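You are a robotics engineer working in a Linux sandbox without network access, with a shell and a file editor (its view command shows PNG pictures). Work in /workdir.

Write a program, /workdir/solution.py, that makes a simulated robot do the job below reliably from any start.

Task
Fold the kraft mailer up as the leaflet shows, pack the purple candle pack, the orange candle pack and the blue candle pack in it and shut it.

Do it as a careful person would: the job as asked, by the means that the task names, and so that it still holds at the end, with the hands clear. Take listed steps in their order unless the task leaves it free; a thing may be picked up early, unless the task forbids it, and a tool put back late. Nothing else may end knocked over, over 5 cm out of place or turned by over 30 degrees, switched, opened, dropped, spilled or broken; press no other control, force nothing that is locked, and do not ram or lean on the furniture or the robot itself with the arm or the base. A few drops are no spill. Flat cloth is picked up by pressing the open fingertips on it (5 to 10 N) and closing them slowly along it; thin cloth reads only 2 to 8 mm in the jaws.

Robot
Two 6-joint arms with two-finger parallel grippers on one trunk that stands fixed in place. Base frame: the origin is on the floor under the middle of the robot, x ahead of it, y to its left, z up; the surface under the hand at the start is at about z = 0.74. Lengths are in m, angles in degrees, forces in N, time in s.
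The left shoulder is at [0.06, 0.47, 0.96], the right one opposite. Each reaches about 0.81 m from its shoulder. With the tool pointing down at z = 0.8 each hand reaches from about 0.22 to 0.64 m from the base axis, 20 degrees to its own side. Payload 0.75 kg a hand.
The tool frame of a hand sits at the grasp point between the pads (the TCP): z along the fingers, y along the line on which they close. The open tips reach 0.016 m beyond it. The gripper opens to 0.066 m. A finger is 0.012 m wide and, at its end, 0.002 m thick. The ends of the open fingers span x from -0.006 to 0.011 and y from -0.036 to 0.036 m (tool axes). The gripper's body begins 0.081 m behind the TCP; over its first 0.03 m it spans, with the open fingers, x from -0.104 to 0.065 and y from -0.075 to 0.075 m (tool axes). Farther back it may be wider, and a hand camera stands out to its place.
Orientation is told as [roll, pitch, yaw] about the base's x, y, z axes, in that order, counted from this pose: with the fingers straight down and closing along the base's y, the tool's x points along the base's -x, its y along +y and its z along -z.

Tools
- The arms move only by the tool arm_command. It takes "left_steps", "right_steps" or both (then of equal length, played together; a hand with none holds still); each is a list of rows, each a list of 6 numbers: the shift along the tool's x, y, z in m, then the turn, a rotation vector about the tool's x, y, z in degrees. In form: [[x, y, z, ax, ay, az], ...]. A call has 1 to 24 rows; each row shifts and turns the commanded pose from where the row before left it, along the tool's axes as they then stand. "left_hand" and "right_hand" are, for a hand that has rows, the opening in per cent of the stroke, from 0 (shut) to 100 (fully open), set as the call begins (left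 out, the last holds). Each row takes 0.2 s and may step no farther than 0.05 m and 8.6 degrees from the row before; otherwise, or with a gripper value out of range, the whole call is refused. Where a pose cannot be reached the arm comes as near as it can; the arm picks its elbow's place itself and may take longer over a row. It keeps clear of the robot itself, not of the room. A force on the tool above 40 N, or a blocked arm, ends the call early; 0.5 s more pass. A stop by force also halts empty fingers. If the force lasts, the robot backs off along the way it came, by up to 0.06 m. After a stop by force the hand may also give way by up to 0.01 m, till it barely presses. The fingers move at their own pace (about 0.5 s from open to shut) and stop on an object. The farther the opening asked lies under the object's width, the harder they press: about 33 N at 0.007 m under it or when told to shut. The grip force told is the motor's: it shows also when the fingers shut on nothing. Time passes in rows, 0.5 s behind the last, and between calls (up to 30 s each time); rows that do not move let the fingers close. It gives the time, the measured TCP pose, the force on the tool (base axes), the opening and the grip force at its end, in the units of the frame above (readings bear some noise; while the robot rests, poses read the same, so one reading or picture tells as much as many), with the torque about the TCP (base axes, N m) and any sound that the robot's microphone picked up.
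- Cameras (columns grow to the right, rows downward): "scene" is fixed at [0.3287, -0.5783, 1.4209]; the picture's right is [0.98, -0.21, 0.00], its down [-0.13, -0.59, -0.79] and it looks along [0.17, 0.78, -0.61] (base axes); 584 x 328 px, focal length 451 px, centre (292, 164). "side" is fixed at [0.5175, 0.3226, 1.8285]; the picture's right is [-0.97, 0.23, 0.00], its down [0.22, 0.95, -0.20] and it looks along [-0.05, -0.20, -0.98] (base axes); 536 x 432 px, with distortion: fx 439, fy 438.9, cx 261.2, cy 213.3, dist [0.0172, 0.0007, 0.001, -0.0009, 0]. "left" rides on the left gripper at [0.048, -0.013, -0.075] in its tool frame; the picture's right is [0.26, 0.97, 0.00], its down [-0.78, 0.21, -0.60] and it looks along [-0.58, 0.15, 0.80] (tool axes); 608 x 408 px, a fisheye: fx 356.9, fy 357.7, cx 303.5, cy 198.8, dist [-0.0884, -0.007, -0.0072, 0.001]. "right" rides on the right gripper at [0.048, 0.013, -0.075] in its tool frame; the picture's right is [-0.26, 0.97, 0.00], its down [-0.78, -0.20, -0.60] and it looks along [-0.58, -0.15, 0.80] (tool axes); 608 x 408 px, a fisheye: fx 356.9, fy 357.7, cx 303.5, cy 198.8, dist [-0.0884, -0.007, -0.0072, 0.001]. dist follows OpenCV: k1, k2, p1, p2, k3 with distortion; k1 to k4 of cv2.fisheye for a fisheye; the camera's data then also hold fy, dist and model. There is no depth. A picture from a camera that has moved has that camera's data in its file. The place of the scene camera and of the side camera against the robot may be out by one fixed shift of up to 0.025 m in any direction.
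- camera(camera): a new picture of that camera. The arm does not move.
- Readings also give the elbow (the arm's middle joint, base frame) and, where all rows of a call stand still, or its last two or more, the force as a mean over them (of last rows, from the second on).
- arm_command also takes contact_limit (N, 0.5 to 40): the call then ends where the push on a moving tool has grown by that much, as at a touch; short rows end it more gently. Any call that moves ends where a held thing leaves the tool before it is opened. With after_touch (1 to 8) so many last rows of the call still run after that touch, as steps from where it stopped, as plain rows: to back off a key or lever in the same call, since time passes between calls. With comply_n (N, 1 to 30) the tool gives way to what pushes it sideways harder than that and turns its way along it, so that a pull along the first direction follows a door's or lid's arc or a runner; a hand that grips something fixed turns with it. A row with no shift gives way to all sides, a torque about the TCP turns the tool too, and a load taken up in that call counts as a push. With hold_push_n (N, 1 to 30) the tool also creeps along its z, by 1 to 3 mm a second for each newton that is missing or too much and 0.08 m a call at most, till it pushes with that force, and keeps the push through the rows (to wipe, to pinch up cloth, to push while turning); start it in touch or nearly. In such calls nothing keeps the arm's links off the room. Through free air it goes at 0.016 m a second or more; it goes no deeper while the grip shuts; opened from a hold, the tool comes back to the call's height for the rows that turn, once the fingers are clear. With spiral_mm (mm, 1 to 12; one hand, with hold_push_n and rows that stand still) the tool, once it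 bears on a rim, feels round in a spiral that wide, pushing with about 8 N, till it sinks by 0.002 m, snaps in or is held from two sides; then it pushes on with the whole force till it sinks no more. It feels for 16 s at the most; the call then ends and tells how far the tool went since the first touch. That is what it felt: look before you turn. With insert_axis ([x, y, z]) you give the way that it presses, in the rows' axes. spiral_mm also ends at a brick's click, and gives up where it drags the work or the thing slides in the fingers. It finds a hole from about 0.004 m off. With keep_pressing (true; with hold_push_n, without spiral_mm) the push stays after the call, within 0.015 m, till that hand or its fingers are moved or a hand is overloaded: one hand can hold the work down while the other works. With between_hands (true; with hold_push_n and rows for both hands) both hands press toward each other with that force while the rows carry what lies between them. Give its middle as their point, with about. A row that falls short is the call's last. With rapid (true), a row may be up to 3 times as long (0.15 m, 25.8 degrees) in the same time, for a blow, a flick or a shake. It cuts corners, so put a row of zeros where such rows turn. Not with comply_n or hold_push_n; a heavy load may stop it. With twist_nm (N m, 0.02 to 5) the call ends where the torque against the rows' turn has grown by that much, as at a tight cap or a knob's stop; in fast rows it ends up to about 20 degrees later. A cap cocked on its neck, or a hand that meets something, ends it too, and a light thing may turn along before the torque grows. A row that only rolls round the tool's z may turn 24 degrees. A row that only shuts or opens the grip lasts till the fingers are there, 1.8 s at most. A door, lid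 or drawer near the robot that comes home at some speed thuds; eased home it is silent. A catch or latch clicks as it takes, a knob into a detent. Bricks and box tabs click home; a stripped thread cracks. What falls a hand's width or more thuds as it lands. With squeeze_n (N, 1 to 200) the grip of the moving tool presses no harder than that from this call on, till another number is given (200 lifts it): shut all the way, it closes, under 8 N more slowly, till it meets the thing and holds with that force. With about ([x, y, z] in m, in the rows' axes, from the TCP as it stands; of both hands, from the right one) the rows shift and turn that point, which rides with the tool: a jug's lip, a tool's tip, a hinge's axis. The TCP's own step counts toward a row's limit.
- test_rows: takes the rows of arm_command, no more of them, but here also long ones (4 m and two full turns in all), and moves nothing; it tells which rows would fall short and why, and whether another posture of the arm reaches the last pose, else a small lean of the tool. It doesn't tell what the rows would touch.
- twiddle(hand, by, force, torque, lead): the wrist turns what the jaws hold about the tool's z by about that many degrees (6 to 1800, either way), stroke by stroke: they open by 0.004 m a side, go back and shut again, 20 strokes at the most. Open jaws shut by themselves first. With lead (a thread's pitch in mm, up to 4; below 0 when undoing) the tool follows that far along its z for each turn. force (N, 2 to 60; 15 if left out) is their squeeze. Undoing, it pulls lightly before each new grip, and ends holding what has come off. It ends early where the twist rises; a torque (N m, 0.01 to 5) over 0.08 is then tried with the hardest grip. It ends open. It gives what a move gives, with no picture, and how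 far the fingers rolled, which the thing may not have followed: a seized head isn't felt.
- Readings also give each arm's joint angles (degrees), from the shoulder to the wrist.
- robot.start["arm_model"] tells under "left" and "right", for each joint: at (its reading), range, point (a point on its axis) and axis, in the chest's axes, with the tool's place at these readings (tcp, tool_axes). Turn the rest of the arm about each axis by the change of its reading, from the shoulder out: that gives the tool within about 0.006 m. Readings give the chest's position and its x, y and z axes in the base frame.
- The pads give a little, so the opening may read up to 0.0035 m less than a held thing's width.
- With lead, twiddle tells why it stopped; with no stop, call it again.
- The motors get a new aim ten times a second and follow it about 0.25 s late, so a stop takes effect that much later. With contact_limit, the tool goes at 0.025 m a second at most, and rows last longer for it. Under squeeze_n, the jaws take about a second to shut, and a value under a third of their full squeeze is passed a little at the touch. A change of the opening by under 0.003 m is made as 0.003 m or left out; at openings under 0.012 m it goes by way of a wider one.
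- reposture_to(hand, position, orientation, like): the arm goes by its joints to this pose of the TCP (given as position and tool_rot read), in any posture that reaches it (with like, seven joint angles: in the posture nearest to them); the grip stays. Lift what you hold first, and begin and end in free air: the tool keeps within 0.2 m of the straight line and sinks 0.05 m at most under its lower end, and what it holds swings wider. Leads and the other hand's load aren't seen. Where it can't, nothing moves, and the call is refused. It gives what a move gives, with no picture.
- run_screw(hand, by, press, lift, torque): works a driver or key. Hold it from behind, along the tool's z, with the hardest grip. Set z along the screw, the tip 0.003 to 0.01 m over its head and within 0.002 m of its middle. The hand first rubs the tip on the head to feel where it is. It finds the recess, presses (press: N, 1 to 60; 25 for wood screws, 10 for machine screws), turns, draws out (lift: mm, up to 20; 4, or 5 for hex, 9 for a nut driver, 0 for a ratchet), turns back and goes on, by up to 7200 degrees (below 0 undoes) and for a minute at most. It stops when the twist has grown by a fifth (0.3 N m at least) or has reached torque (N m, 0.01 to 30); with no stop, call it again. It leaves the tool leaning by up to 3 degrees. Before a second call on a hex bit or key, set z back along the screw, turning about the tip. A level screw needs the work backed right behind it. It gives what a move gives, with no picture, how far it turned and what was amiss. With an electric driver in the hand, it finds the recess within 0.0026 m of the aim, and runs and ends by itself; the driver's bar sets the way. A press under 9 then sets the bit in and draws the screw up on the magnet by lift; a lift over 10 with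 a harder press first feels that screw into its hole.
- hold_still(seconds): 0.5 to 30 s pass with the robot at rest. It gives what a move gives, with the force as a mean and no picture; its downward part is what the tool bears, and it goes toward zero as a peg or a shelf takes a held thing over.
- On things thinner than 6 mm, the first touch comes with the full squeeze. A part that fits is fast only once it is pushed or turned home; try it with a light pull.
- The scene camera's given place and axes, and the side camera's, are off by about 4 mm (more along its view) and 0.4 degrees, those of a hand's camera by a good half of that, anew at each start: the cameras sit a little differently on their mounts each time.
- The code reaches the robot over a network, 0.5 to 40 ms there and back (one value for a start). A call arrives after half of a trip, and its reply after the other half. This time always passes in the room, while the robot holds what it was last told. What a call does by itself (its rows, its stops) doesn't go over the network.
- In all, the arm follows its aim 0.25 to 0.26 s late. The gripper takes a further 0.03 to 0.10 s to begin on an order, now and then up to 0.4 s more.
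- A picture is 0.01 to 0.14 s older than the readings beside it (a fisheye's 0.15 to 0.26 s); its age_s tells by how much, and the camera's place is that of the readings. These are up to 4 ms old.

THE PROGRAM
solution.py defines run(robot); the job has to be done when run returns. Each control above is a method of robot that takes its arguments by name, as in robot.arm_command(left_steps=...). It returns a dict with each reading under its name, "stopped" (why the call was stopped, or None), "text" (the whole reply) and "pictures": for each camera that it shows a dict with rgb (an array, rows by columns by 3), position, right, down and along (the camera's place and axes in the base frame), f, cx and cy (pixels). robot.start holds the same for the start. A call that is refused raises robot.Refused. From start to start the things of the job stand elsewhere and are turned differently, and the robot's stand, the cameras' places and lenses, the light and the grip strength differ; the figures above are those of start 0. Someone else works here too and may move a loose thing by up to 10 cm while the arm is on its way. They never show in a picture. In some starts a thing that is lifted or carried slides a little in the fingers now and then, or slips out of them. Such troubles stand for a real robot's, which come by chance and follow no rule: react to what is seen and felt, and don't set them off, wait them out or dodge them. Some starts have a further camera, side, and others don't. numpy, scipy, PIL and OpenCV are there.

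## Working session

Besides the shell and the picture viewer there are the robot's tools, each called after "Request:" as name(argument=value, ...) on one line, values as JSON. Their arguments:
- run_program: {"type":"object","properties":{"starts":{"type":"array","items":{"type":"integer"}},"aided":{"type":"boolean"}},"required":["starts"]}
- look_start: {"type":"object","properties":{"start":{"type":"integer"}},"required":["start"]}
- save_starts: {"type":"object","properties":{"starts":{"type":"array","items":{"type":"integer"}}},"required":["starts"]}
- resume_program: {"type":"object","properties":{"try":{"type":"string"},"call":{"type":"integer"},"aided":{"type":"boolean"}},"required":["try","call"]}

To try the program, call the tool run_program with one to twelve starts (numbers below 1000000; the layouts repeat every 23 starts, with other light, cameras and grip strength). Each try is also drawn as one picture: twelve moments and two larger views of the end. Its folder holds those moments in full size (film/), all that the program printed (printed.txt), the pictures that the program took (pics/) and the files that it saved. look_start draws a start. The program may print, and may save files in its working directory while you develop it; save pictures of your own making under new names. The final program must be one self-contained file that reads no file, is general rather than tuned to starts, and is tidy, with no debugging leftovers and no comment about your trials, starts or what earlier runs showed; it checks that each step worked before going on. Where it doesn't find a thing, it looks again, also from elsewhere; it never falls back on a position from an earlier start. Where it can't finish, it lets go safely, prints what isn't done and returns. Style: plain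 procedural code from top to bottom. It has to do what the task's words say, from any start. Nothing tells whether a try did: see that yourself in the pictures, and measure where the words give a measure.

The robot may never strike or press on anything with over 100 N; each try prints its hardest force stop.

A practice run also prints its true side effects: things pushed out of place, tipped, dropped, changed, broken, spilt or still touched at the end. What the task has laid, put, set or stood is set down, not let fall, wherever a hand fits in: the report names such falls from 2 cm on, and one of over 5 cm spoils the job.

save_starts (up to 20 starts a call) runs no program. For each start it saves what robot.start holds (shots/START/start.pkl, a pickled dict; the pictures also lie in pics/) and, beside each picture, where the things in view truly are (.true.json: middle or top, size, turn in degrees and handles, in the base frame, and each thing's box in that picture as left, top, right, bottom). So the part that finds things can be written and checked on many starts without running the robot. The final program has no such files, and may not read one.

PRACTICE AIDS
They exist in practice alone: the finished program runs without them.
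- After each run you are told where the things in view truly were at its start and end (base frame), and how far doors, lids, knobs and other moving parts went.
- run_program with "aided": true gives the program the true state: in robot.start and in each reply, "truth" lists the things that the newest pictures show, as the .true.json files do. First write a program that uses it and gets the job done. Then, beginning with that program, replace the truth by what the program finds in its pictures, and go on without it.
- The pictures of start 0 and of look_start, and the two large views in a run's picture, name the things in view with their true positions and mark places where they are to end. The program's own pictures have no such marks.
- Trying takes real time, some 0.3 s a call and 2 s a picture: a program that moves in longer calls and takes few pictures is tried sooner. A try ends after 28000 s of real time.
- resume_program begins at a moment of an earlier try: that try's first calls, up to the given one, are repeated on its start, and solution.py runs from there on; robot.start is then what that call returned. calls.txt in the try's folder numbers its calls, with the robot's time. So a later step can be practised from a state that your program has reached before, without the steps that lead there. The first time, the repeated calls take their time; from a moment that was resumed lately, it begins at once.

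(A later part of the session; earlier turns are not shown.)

View /workdir/m1.png

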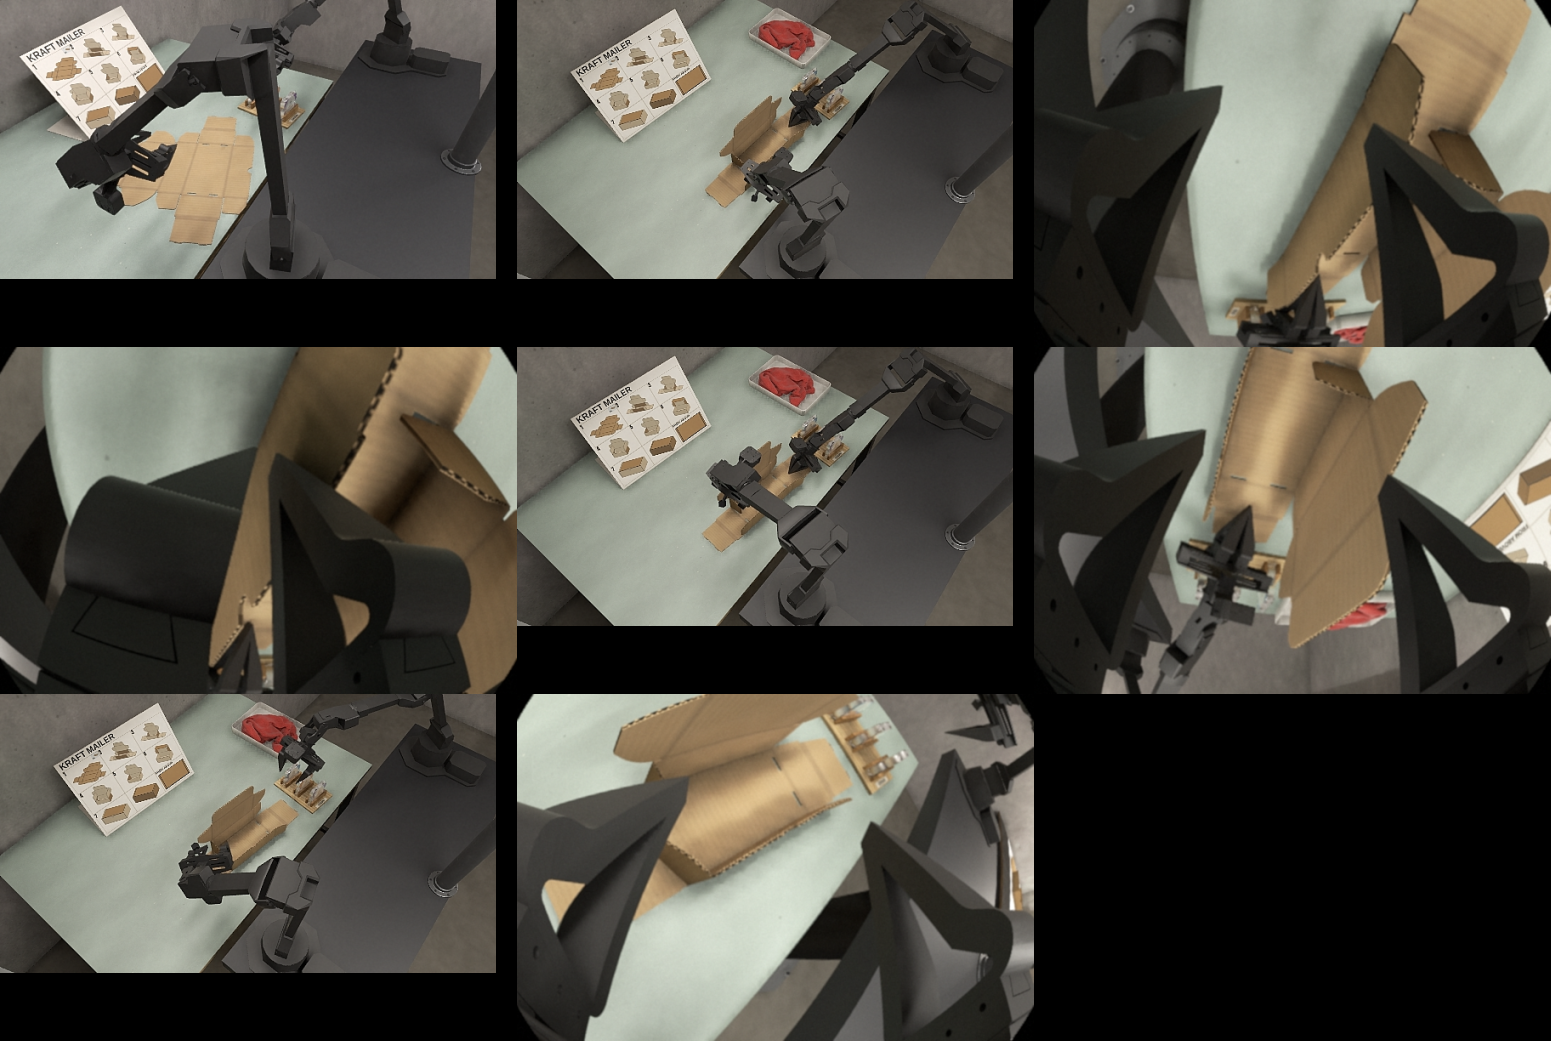

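```bash
cd /workdir; wc src/*.py dev/dbg.py; cat dev/mk.sh dev/ed.py; cat src/a_geom.py
```

```text
  275  1507 10690 src/a_geom.py
  319  1796 13841 src/b_motion.py
  276  1998 15954 src/c_see.py
  225  1335 10327 src/c_tune.py
  513  3087 22855 src/d_fold.py
   93   617  4614 src/e_lid.py
   59   314  2601 src/f_pack.py
  194   688  6254 src/g_main.py
  183   824 12143 dev/dbg.py
 2137 12166 99279 total
#!/bin/bash
# mk.sh experiment.py : sources + aids + experiment -> solution.py
cd /workdir; cat src/[a-y]_*.py dev/dbg.py $1 > solution.py; python3 -c "import solution"
def sub(f,a,b,n=1):
    f={'a':'src/a_geom.py','b':'src/b_motion.py','s':'src/c_see.py','t':'src/c_tune.py','d':'src/d_fold.py','e':'src/e_lid.py','f':'src/f_pack.py','g':'src/g_main.py','D':'dev/dbg.py'}.get(f,f)
    f='/workdir/'+f;s=open(f).read();assert s.count(a)>=1,(f,a);open(f,'w').write(s.replace(a,b,n))
def redef(f,name,text):
    """replaces a top-level function"""
    import re
    f='/workdir/'+{'a':'src/a_geom.py','b':'src/b_motion.py','s':'src/c_see.py','t':'src/c_tune.py','d':'src/d_fold.py','e':'src/e_lid.py','f':'src/f_pack.py','g':'src/g_main.py','D':'dev/dbg.py'}.get(f,f)
    s=open(f).read();m=re.search(r'^def %s\(.*?(?=\n\n\n|\n\Z|\Z)'%name,s,re.S|re.M);assert m,name
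    open(f,'w').write(s[:m.start()]+text.strip('\n')+s[m.end():])
"""Folds a kraft mailer, packs three candle packs in it and shuts it.

Lengths are in mm and angles in degrees unless a name says otherwise.  A pose is a 4 x 4 matrix.
A hand's pose is that of the point between its fingertips, with the tool's axes.
"""
from itertools import groupby, product
from types import SimpleNamespace

import cv2
import numpy as np
from scipy import ndimage
from scipy.optimize import least_squares
from scipy.spatial import cKDTree
from scipy.spatial.transform import Rotation

TABLE = 740.0
HANDS = ("left", "right")
X, Y, Z = np.eye(3)
FAR = np.array([[5000.0, 0, 0]])


class Trouble(Exception):
    """A step cannot be done, or did not work."""


# ---------------------------------------------------------------- geometry

def sin(angle):
    return np.sin(np.radians(angle))


def cos(angle):
    return np.cos(np.radians(angle))


def unit(vector):
    vector = np.asarray(vector, float)
    return vector / np.linalg.norm(vector, axis=-1, keepdims=True)


def wrap(angle):
    return (angle + 180) % 360 - 180


def frame(place=(0, 0, 0), axes=np.eye(3)):
    pose = np.eye(4)
    pose[:3, :3] = axes
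    pose[:3, 3] = place
    return pose


def shift(x=0, y=0, z=0):
    return frame((x, y, z))


def spin(axis, angle):
    """Matrix of a turn about a unit axis."""
    k = np.array([[0, -axis[2], axis[1]], [axis[2], 0, -axis[0]], [-axis[1], axis[0], 0]])
    return np.eye(3) + sin(angle) * k + (1 - cos(angle)) * k @ k


def turn(axis, angle, through=(0, 0, 0)):
    axes = spin(axis, angle)
    return frame(through - axes @ through, axes)


def invert(pose):
    return frame(-pose[:3, :3].T @ pose[:3, 3], pose[:3, :3].T)


def apply(pose, points):
    return np.asarray(points, float) @ pose[:3, :3].T + pose[:3, 3]


def on_table(x, y, yaw):
    return frame((x, y, TABLE), spin(Z, yaw))


def yaw_of(pose):
    return np.degrees(np.arctan2(pose[1, 0], pose[0, 0]))


def rotation_between(a, b):
    return Rotation.from_matrix(a[:3, :3].T @ b[:3, :3]).as_rotvec(degrees=True)


def blend(a, b, share):
    axes = a[:3, :3] @ Rotation.from_rotvec(share * rotation_between(a, b), degrees=True).as_matrix()
    return frame(a[:3, 3] + share * (b[:3, 3] - a[:3, 3]), axes)


def steps_between(a, b, length, angle):
    return max(np.linalg.norm(b[:3, 3] - a[:3, 3]) / length, np.linalg.norm(rotation_between(a, b)) / angle)


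def aim(tip, along, across):
    """A hand's pose: fingertips at tip, pointing along, closing as nearly as can be across."""
    along = unit(along)
    across = unit(across - along * np.dot(across, along))
    return frame(tip, np.column_stack([np.cross(across, along), across, along]))


def leaning(tilt, toward):
    """The direction of fingers whose hand leans by tilt toward the given azimuth."""
    return np.array([-sin(tilt) * cos(toward), -sin(tilt) * sin(toward), -cos(tilt)])


# ---------------------------------------------------------------- the arms

SHOULDER = {"left": np.array([60.0, 470, 960]), "right": np.array([60.0, -470, 960])}
JOINT_SIGN = {"left": np.array([-1, 1, 1, -1, 1, -1]), "right": np.ones(6)}
JOINT_RANGE = np.array([[-175, 175], [-104, 70], [18, 178], [-175, 175], [-105, 126], [-175, 175]])
UPPER_ARM = np.array([59.5, 0, 300])
FOREARM = 300.0
TIP = np.array([2.0, 0, 18])  # from the tool's grasp point
HAND_LENGTH = np.array([0, 0, 200.0]) + TIP
DOWN = np.diag([-1.0, 1, -1])
OPEN = 66.0


def arm_links(hand, q):
    """The hand's pose, and a point on and the direction of each joint's axis."""
    r1 = spin(Z, q[0])
    r2 = r1 @ spin(Y, q[1])
    r3 = r2 @ spin(Y, q[2])
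    r4 = r3 @ spin(Z, q[3])
    r5 = r4 @ spin(Y, q[4])
    r6 = r5 @ spin(Z, q[5])
    elbow = SHOULDER[hand] + r2 @ UPPER_ARM
    wrist = elbow + FOREARM * r3[:, 2]
    points = np.array([SHOULDER[hand], SHOULDER[hand], elbow, wrist, wrist, wrist])
    axes = np.array([r1[:, 2], r2[:, 1], r3[:, 1], r4[:, 2], r5[:, 1], r6[:, 2]])
    return frame(wrist + r6 @ HAND_LENGTH, r6), points, axes


def forward(hand, q):
    return arm_links(hand, q)[0]


def postures(hand, pose):
    """The two sets of joint angles, one for each way to bend the wrist, that give a pose."""
    wrist = apply(pose, -HAND_LENGTH) - SHOULDER[hand]
    upper = np.linalg.norm(UPPER_ARM)
    kink = np.arctan2(UPPER_ARM[0], UPPER_ARM[2])
    c = (wrist @ wrist - upper ** 2 - FOREARM ** 2) / (2 * upper * FOREARM)
    if abs(c) > 1:
        return []
    bend = np.arccos(c)
    pitch = np.arctan2(np.hypot(*wrist[:2]), wrist[2]) - np.arctan2(FOREARM * np.sin(bend), upper + FOREARM * c)
    arm = np.degrees([np.arctan2(wrist[1], wrist[0]), pitch - kink, bend + kink])
    w = (spin(Z, arm[0]) @ spin(Y, arm[1] + arm[2])).T @ pose[:3, :3]
    return [np.r_[arm, np.degrees([np.arctan2(s * w[1, 2], s * w[0, 2]), s * np.arccos(np.clip(w[2, 2], -1, 1)),
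                                   np.arctan2(s * w[2, 1], -s * w[2, 0])])] for s in (1, -1)]


def nearest_posture(hand, pose, near):
    found = [near + wrap(q - near) for q in postures(hand, pose)]
    return min(found, key=lambda q: np.abs(q - near).sum()) if found else None


def joint_room(q):
    """How far a posture is from the joints' stops and from a straight wrist."""
    return min((q - JOINT_RANGE[:, 0]).min(), (JOINT_RANGE[:, 1] - q).min(), 2 * (abs(q[4]) - 5))


def hand_blocks():
    """The hand as boxes (lowest corner, highest corner), and the finger that each moves with."""
    blocks = [((-24, -76, -120), (18, 76, -90), 0), ((-37, -45, -153), (23, 45, -118), 0),
              ((-108, -23, -158), (-57, 23, -106), 0), ((-62, -25, -158), (-22, 25, -122), 0),
              ((15, -28, -118), (64, 28, -88), 0), ((-27, -35, -243), (23, 35, -153), 0)]
    for finger in (1, -1):
        for back in range(10, 100, 10):
            flare = min(68, back - 3)
            near, far = sorted([finger * 0.09 * (back - 10), finger * (2 + 0.37 * flare)])
            blocks.append(((-5 - 0.42 * flare, near, -back), (5 + 0.28 * flare, far, 10 - back), finger))
    return [np.array(column, float) for column in zip(*blocks)]


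BLOCK_LOW, BLOCK_HIGH, BLOCK_FINGER = hand_blocks()
CORNERS = np.array([[i, j, k] for i in (0, 1) for j in (0, 1) for k in (0, 1)])


def blocks_at(gap, skip):
    """The hand's boxes at an opening, without the last skip mm of the fingers."""
    keep = BLOCK_HIGH[:, 2] <= -skip
    offset = np.outer(BLOCK_FINGER * gap / 2, Y)
    return (BLOCK_LOW + offset)[keep], (BLOCK_HIGH + offset)[keep]


def hand_clearance(pose, gap, points, skip=0):
    """The least distance from the hand to some points; below 0 where they are inside it."""
    low, high = blocks_at(gap, skip)
    local = apply(invert(pose), points)[:, None]
    outside = np.maximum(low - local, local - high)
    return (np.linalg.norm(np.maximum(outside, 0), axis=2) + np.minimum(outside.max(2), 0)).min()


def hand_corners(pose, gap, skip=0):
    low, high = blocks_at(gap, skip)
    return apply(pose, (low[:, None] + CORNERS * (high - low)[:, None]).reshape(-1, 3))


def arm_points(hand, q, gap):
    """Points on the hand and the forearm."""
    pose, joints, axes = arm_links(hand, q)
    ring = [side * 33 * axes[4] + up * 24 * np.cross(axes[3], axes[4]) for side in (-1, 1) for up in (-1, 1)]
    forearm = [joints[3] - back * axes[3] + offset for back in range(0, 300, 25) for offset in ring]
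    return np.vstack([hand_corners(pose, gap), forearm])


# ---------------------------------------------------------------- the mailer
# Its frame has the origin on the table under the middle of the base, x to the right and y toward the lid.
# A panel's own frame is that of the flat blank with z = 0 in the middle of the card.

CARD = 3.0
WALL_HINGE, LID_HINGE, TUCK_HINGE = 54.0, 118.7, 225.0
EAR_HINGE, WING_HINGE = 99.8, 92.0
OUTER_HINGE, TOP_HINGE, INNER_HINGE, INNER_EDGE = 103.3, 168.3, 175.3, 239.3
SIDES = {"left": -1, "right": 1}
ENDS = {"front": -1, "back": 1}


def mirrored(half):
    return half + [(-x, y) for x, y in reversed(half)]


def mailer_panels():
    """Each panel's parent, a point on its hinge, the way that it points from there, and its outline."""
    panels = {
        "base": (None, None, None, mirrored([(OUTER_HINGE, -54), (OUTER_HINGE, 54)])),
        "front": ("base", -WALL_HINGE * Y, -Y, mirrored([(3, -108.5), (9, -113), (12, -119), (99, -119), (99, -54)])),
        "back": ("base", WALL_HINGE * Y, Y, mirrored([(99, 54), (99, LID_HINGE)])),
        "lid": ("back", LID_HINGE * Y, Y, mirrored([(WING_HINGE, LID_HINGE), (WING_HINGE, TUCK_HINGE)])),
        "tuck": ("lid", TUCK_HINGE * Y, Y, mirrored([(88, TUCK_HINGE), (88, 266), (84.5, 277), (77, 283), (70, 284.5)])),
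    }
    ear = [(EAR_HINGE, 57.3), (145.5, 57.3), (149, 61), (149, 101.5), (127, 115.7), (EAR_HINGE, 117.7)]
    wing = [(92, 121), (110, 126.5), (125, 138), (137, 151), (149, 168), (149, 199.5), (92, 220.5)]
    for side, s in SIDES.items():
        for end, e in ENDS.items():
            panels[f"{side} {end} ear"] = (end, s * EAR_HINGE * X, s * X, [(s * x, e * y) for x, y in ear])
        panels[f"{side} wing"] = ("lid", s * WING_HINGE * X, s * X, [(s * x, y) for x, y in wing])
        for name, parent, near, far, wide, narrow in (
                ("outer", "base", OUTER_HINGE, TOP_HINGE, 55.3, 55.3),
                ("top", f"{side} outer", TOP_HINGE, INNER_HINGE, 53, 52),
                ("inner", f"{side} top", INNER_HINGE, INNER_EDGE, 51.6, 48)):
            outline = [(s * near, -wide), (s * far, -narrow), (s * far, narrow), (s * near, wide)]
            panels[f"{side} {name}"] = (parent, s * near * X, s * X, outline)
    return panels


PANELS = mailer_panels()


def panel_frame(name, folds):
    """A panel's pose in the mailer's frame, given the angle of each fold that is not flat."""
    parent, hinge, outward, _ = PANELS[name]
    if parent is None:
        return shift(z=CARD / 2)
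    return panel_frame(parent, folds) @ turn(np.cross(outward, Z), folds.get(name, 0), hinge)


def panel_samples(name, spacing=6.0):
    outline = np.array(PANELS[name][3], np.float32)
    xs, ys = (np.arange(low + 2, high, spacing) for low, high in zip(outline.min(0), outline.max(0)))
    points = [(x, y) for x in xs for y in ys if cv2.pointPolygonTest(outline, (float(x), float(y)), False) > 0]
    for a, b in zip(outline, np.roll(outline, -1, 0)):
        points += list(np.linspace(a, b, int(np.linalg.norm(b - a) / spacing) + 1, endpoint=False))
    return np.column_stack([points, np.zeros(len(points))])


SAMPLES = {name: panel_samples(name) for name in PANELS}


def mailer_points(folds, without=()):
    return np.vstack([FAR] + [apply(panel_frame(name, folds), SAMPLES[name]) for name in PANELS if name not in without])
```

```bash
cd /workdir; cat src/b_motion.py
```

```text
# ---------------------------------------------------------------- moving the arms
# The joints are soft, rub, and are read with an offset.  Each command therefore leads the wanted
# angles by what friction, weight and the wanted push take up.

STIFFNESS = np.array([110, 230, 230, 50, 100, 13.0])  # N m per radian
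HALF_TURN = turn(Z, 180)
FULL_SQUEEZE = 200

job = SimpleNamespace()
arms = {hand: SimpleNamespace() for hand in HANDS}


def begin(robot):
    job.robot, job.reading = robot, robot.start
    job.box, job.folds, job.pinned = None, dict.fromkeys(PANELS, 0.0), False
    job.obstacles = np.array(list(product(range(240, 700, 25), range(-500, 500, 25), (TABLE + 90,))))
    job.mounts = {name: np.zeros(6) for name in robot.start["pictures"]}
    for hand, arm in arms.items():
        arm.offset, arm.push, arm.load = np.zeros(6), np.zeros(3), None
        restart(hand)


def restart(hand):
    """Takes the place where the hand is for the place where it was told to be."""
    arm = arms[hand]
    arm.told, arm.goal, arm.lead = pose_read(hand), joints(hand), np.zeros(6)


def pose_read(hand):
    axes = Rotation.from_euler("xyz", job.reading[hand + "_tool_rot"], degrees=True).as_matrix() @ DOWN
    return frame(1000 * np.array(job.reading[hand + "_position"]), axes) @ frame(TIP)


def joints(hand):
    """The true joint angles."""
    read = np.array(job.reading[hand + "_joint angles"])[[0, 1, 3, 4, 5, 6]] * JOINT_SIGN[hand]
    if abs(read[4]) > 10:
        read = nearest_posture(hand, pose_read(hand), read)
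    return read + arms[hand].offset


def pose_of(hand):
    return forward(hand, joints(hand))


def goal_of(hand):
    return forward(hand, arms[hand].goal)


def gap_of(hand):
    return 1000 * job.reading[hand + "_finger_gap"]


def friction_band(hand, q):
    """The leads at which each joint begins to move backward and forward."""
    pose, points, axes = arm_links(hand, q)
    masses = [(0.8, 0.3 * points[1] + 0.7 * points[2], 2), (0.7, (points[2] + points[3]) / 2, 4),
              (0.3, points[3] + 40 * pose[:3, 2], 5), (0.6, points[3] + 110 * pose[:3, 2] - 15 * pose[:3, 0], 6)]
    load = np.zeros(6)
    for mass, place, borne_by in masses:
        load[:borne_by] += -9.81e-3 * mass * (np.cross(place - points, Z) * axes).sum(1)[:borne_by]
    middle = np.array([0, -0.53, 0.40, -0.05, 0.06, 0]) + np.array([0, -0.119, -0.225, -0.66, -0.51, 0.86]) * load
    width = np.array([0.23, -0.06, 0.25, 0.05, 0.03, 0.34]) + np.array([0, 0.097, 0.036, 0.35, 0.21, -1]) * abs(load)
    return middle - np.maximum(width, 0), middle + np.maximum(width, 0)


def command_for(hand, q):
    """The pose to ask for so that the joints come to q."""
    arm = arms[hand]
    arm.lead = np.clip(arm.lead + 4 * (q - arm.goal), *friction_band(hand, q))
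    arm.goal = q
    pose, points, axes = arm_links(hand, q)
    torque = np.cross(axes, pose[:3, 3] - points) @ arm.push / 1000
    return forward(hand, q - arm.offset + arm.lead + np.degrees(torque / STIFFNESS))


def rows_between(a, b, count):
    a, b = a @ frame(-TIP), b @ frame(-TIP)
    turning = list(rotation_between(a, b) / count)
    return [[float(value) for value in list(blend(a, b, i / count)[:3, :3].T @ (b[:3, 3] - a[:3, 3]) / count / 1000) + turning]
            for i in range(count)]


def call(**arguments):
    """Plays rows.  Tells whether they ran to their end, which they don't when something leaves the fingers."""
    job.reading = job.robot.arm_command(**arguments)
    stopped = job.reading["stopped"]
    if stopped and "left the tool" not in stopped:
        for hand in HANDS:
            arms[hand].push = np.zeros(3)
            restart(hand)
        raise Trouble("the arm was stopped: " + stopped)
    return not stopped


def reposture(hand, q, splits=2):
    """Goes to a posture by the joints.  After it the pose that the robot was told is known exactly."""
    arm = arms[hand]
    start, lead = arm.goal, arm.lead
    asked = command_for(hand, q)
    tool = asked @ frame(-TIP)
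    try:
        job.reading = job.robot.reposture_to(
            hand=hand, position=(tool[:3, 3] / 1000).tolist(), like=np.insert((q - arm.offset) * JOINT_SIGN[hand], 2, 0).tolist(),
            orientation=Rotation.from_matrix(tool[:3, :3] @ DOWN).as_euler("xyz", degrees=True).tolist())
        arm.told = asked
    except job.robot.Refused as refusal:
        arm.goal, arm.lead = start, lead
        if not splits:
            raise Trouble(f"the {hand} arm cannot change its posture: {refusal}") from None
        for part in (0.4 * start + 0.6 * q, q):
            reposture(hand, part, splits - 1)


def opening(hand, gap, squeeze):
    return {} if gap is None else {hand + "_hand": float(np.clip(100 * gap / OPEN, 0, 100)), "squeeze_n": squeeze}


def drive(hand, path, gap=None, squeeze=FULL_SQUEEZE, pushes=None):
    """Plays a list of postures, with an opening and a push (N) for each posture."""
    arm = arms[hand]
    pushes = [arm.push] * len(path) if pushes is None else pushes
    rows = []
    for q, arm.push in zip(path, pushes):
        asked = command_for(hand, q)
        rows += rows_between(arm.told, asked, int(steps_between(arm.told, asked, 46, 8.4)) + 1)
        arm.told = asked
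    for first in range(0, len(rows), 24):
        if not call(**{hand + "_steps": rows[first:first + 24]}, **opening(hand, gap, squeeze)):
            reached = int(np.argmin(np.abs(np.array(path) - joints(hand)).max(1)))
            reposture(hand, path[reached])
            if reached + 1 < len(path):
                drive(hand, path[reached + 1:], gap, squeeze, pushes[reached + 1:])
            return


def grip(hand, gap, squeeze=FULL_SQUEEZE):
    """Sets the opening and tells the one that the fingers have reached."""
    call(**{hand + "_steps": [[0] * 6] * 4}, **opening(hand, gap, squeeze))
    return gap_of(hand)


def wait(seconds):
    job.reading = job.robot.hold_still(seconds=seconds)


def trace(hand, q, poses, pace=25.0):
    """Joint angles that lead from q along straight lines through the poses; None where the arm can't."""
    path = []
    for target in poses:
        start, share = forward(hand, q), 0.0
        stride = 1 / max(1, np.ceil(steps_between(start, target, pace, min(8, pace / 3.5))))
        while share < 1 - 1e-6:
            for part in (1, 0.5, 0.25, 0.1):
                ahead = min(1, share + part * stride)
                found = nearest_posture(hand, blend(start, target, ahead), q)
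                if found is None:
                    return None
                if np.abs(found - q).max() < 14:
                    break
            q, share = found, ahead
            path.append(q)
    return path


def move(hand, poses, pace=25.0, gap=None, squeeze=FULL_SQUEEZE, pushes=None):
    """Straight moves through poses, by pace mm in each fifth of a second, pushing with a force (N) at each."""
    path, forces = [arms[hand].goal], [arms[hand].push]
    for i, pose in enumerate(poses):
        part = trace(hand, path[-1], [pose], pace)
        if part is None or min(joint_room(q) for q in part) < -3:
            raise Trouble(f"the {hand} arm cannot follow a move")
        path += part
        forces += list(np.linspace(forces[-1], np.zeros(3) if pushes is None else pushes[i], len(part) + 1)[1:])
    drive(hand, path[1:], gap, squeeze, forces[1:])


def press(hand, force):
    """Presses down with a force (N) from where the hand is."""
    arm = arms[hand]
    wanted = 0.8 * force
    for _ in range(3):
        pushes = np.linspace(arm.push, (*arm.push[:2], -wanted), 2 + int(abs(wanted + arm.push[2]) / 4))[1:]
        drive(hand, [arm.goal] * len(pushes), pushes=pushes)
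        missing = force - job.reading[hand + "_contact_force"][2]
        if abs(missing) < 0.12 * force or not force:
            return
        wanted = np.clip(wanted + 0.8 * missing, 0.3 * force, 2 * force)


def settle(hand, within=0.8):
    """Takes out what friction has left between the hand and its goal."""
    arm = arms[hand]
    for _ in range(3):
        miss = arm.goal - joints(hand)
        if np.linalg.norm(goal_of(hand)[:3, 3] - pose_of(hand)[:3, 3]) < within:
            return
        low, high = friction_band(hand, arm.goal)
        edge = 0.1 * (high - low)
        moved = np.where(miss > 0, np.maximum(arm.lead + miss, high - edge), np.minimum(arm.lead + miss, low + edge))
        arm.lead = np.where(np.abs(miss) < 0.05, arm.lead, moved)
        asked = forward(hand, arm.goal - arm.offset + arm.lead)
        rows, arm.told = rows_between(arm.told, asked, 2), asked
        call(**{hand + "_steps": rows})


# ---------------------------------------------------------------- finding a way

def other(hand):
    return HANDS[hand == "left"]


def room_around(hand, q, gap, points):
    """The least distance of the hand and forearm from the table, the robot's stand, the other arm and the points."""
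    pose = forward(hand, q)
    own = arm_points(hand, q, gap)
    if arms[hand].load is not None:
        own = np.vstack([own, apply(pose, arms[hand].load)])
    partner = other(hand)
    theirs = arm_points(partner, arms[partner].goal, gap_of(partner))
    near = np.vstack([points.data, theirs])
    near = near[np.linalg.norm(near - apply(pose, (0, 0, -100)), axis=1) < 190]
    return min(own[:, 2].min() - TABLE, np.maximum(own[:, 0] - 195, own[:, 2] - 835).min(),
               points.query(own)[0].min(), cKDTree(theirs).query(own)[0].min() - 15,
               hand_clearance(pose, gap, near) if len(near) else 100)


def surroundings():
    points = [job.obstacles]
    if job.box is not None:
        points.append(apply(job.box, mailer_points(job.folds)))
    return cKDTree(np.vstack(points))


def joint_line(hand, a, b):
    count = max(1, int(np.ceil(np.abs(b - a).max() / 8)), int(np.ceil(steps_between(forward(hand, a), forward(hand, b), 36, 8))))
    return list(np.linspace(a, b, count + 1)[1:])


def way_points(hand, q):
    """Postures from which to leave or reach q: itself, then ever farther up and back."""
    pose = forward(hand, q)
    home = unit((SHOULDER[hand] - pose[:3, 3]) * (1, 1, 0))
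    found = [nearest_posture(hand, frame(distance * direction) @ pose, q)
             for distance in (50, 100, 160, 230) for direction in (Z, -pose[:3, 2], unit(Z + home))]
    found += [q - (0, lift, 0, 0, 0, 0) for lift in (10, 20, 35)]
    return [q] + [higher for higher in found if higher is not None and joint_room(higher) > 0 and np.abs(higher - q).max() < 100]


def find_way(hand, target, gap):
    """Postures by which the arm gets to the target without touching anything."""
    start, points, dice = arms[hand].goal, surroundings(), np.random.default_rng(0)
    ends = [room_around(hand, q, gap, points) for q in (start, target)]

    def free(a, b, wanted):
        wanted = min([wanted] + [room - 2 for room, end in zip(ends, (start, target)) if a is end or b is end])
        line = joint_line(hand, a, b)
        return all(room_around(hand, line[i], gap, points) > wanted for i in np.argsort(np.abs(np.linspace(-1, 1, len(line)))))

    for margin in (25, 12, 5):
        outs = [q for q in way_points(hand, start) if q is start or free(start, q, margin)]
        ins = [q for q in way_points(hand, target) if q is target or free(q, target, margin)]
        pairs = sorted(product(outs, ins), key=lambda pair: np.abs(np.diff([start, *pair, target], axis=0))[:, :3].sum())
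        detours = [(a, (a + b) / 2 + dice.normal((0, -15, 0, 0, 0, 0), (20, 15, 20, 40, 25, 40)), b) for a, b in pairs * (1 + 150 // len(pairs))]
        for way in pairs + detours:
            if joint_room(way[1]) > 0 and all(free(a, b, margin) for a, b in zip(way, way[1:])):
                return [q for q in way if q is not start and q is not target] + [target]
    raise Trouble(f"the {hand} arm finds no free way")


def travel(hand, target, gap):
    """Takes the hand through free air to a posture."""
    arm = arms[hand]
    arm.push = np.zeros(3)
    way = find_way(hand, target, max(gap, gap_of(hand)))
    gap = gap if arm.load is None else None
    path = [arm.goal]
    for q in way:
        if path[-1][4] * q[4] > 0:
            path += joint_line(hand, path[-1], q)
        else:
            drive(hand, path, gap)
            reposture(hand, q)
            path = [q]
    drive(hand, path, gap)
    reposture(hand, target)


def best_posture(hand, poses, flips=(False, True)):
    """For a row of poses: the room that the joints have, the first posture, and the hand's half turn if any."""
    best = (-np.inf, -np.inf, None, None)
    theirs = cKDTree(arm_points(other(hand), arms[other(hand)].goal, gap_of(other(hand))))
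    for flip in flips:
        roll = HALF_TURN if flip else np.eye(4)
        for q in postures(hand, poses[0] @ roll):
            path = trace(hand, q, [pose @ roll for pose in poses], 40)
            if path is None:
                continue
            room = min(joint_room(p) for p in path)
            for p in path[::2]:
                points = arm_points(hand, p, 0)
                room = min(room, np.maximum(points[:, 0] - 195, points[:, 2] - 835).min(), theirs.query(points)[0].min() - 20,
                           hand_clearance(forward(hand, p), 0, theirs.data) - 5,
                           hand_corners(forward(hand, p), 0, 60)[:, 2].min() - TABLE)
            score = min(room, 12) - np.abs(q - arms[hand].goal).max() / 40
            if room > 0 and score > best[0]:
                best = (score, room, q, roll)
    return best[1:]


def reach(hand, poses, gap, flips=(False, True)):
    """Brings the hand to the first pose, such that it can go on through the others.  Returns its half turn."""
    room, q, roll = best_posture(hand, poses, flips)
    if q is None:
        raise Trouble(f"the {hand} arm cannot reach")
    travel(hand, q, gap)
    return roll
```

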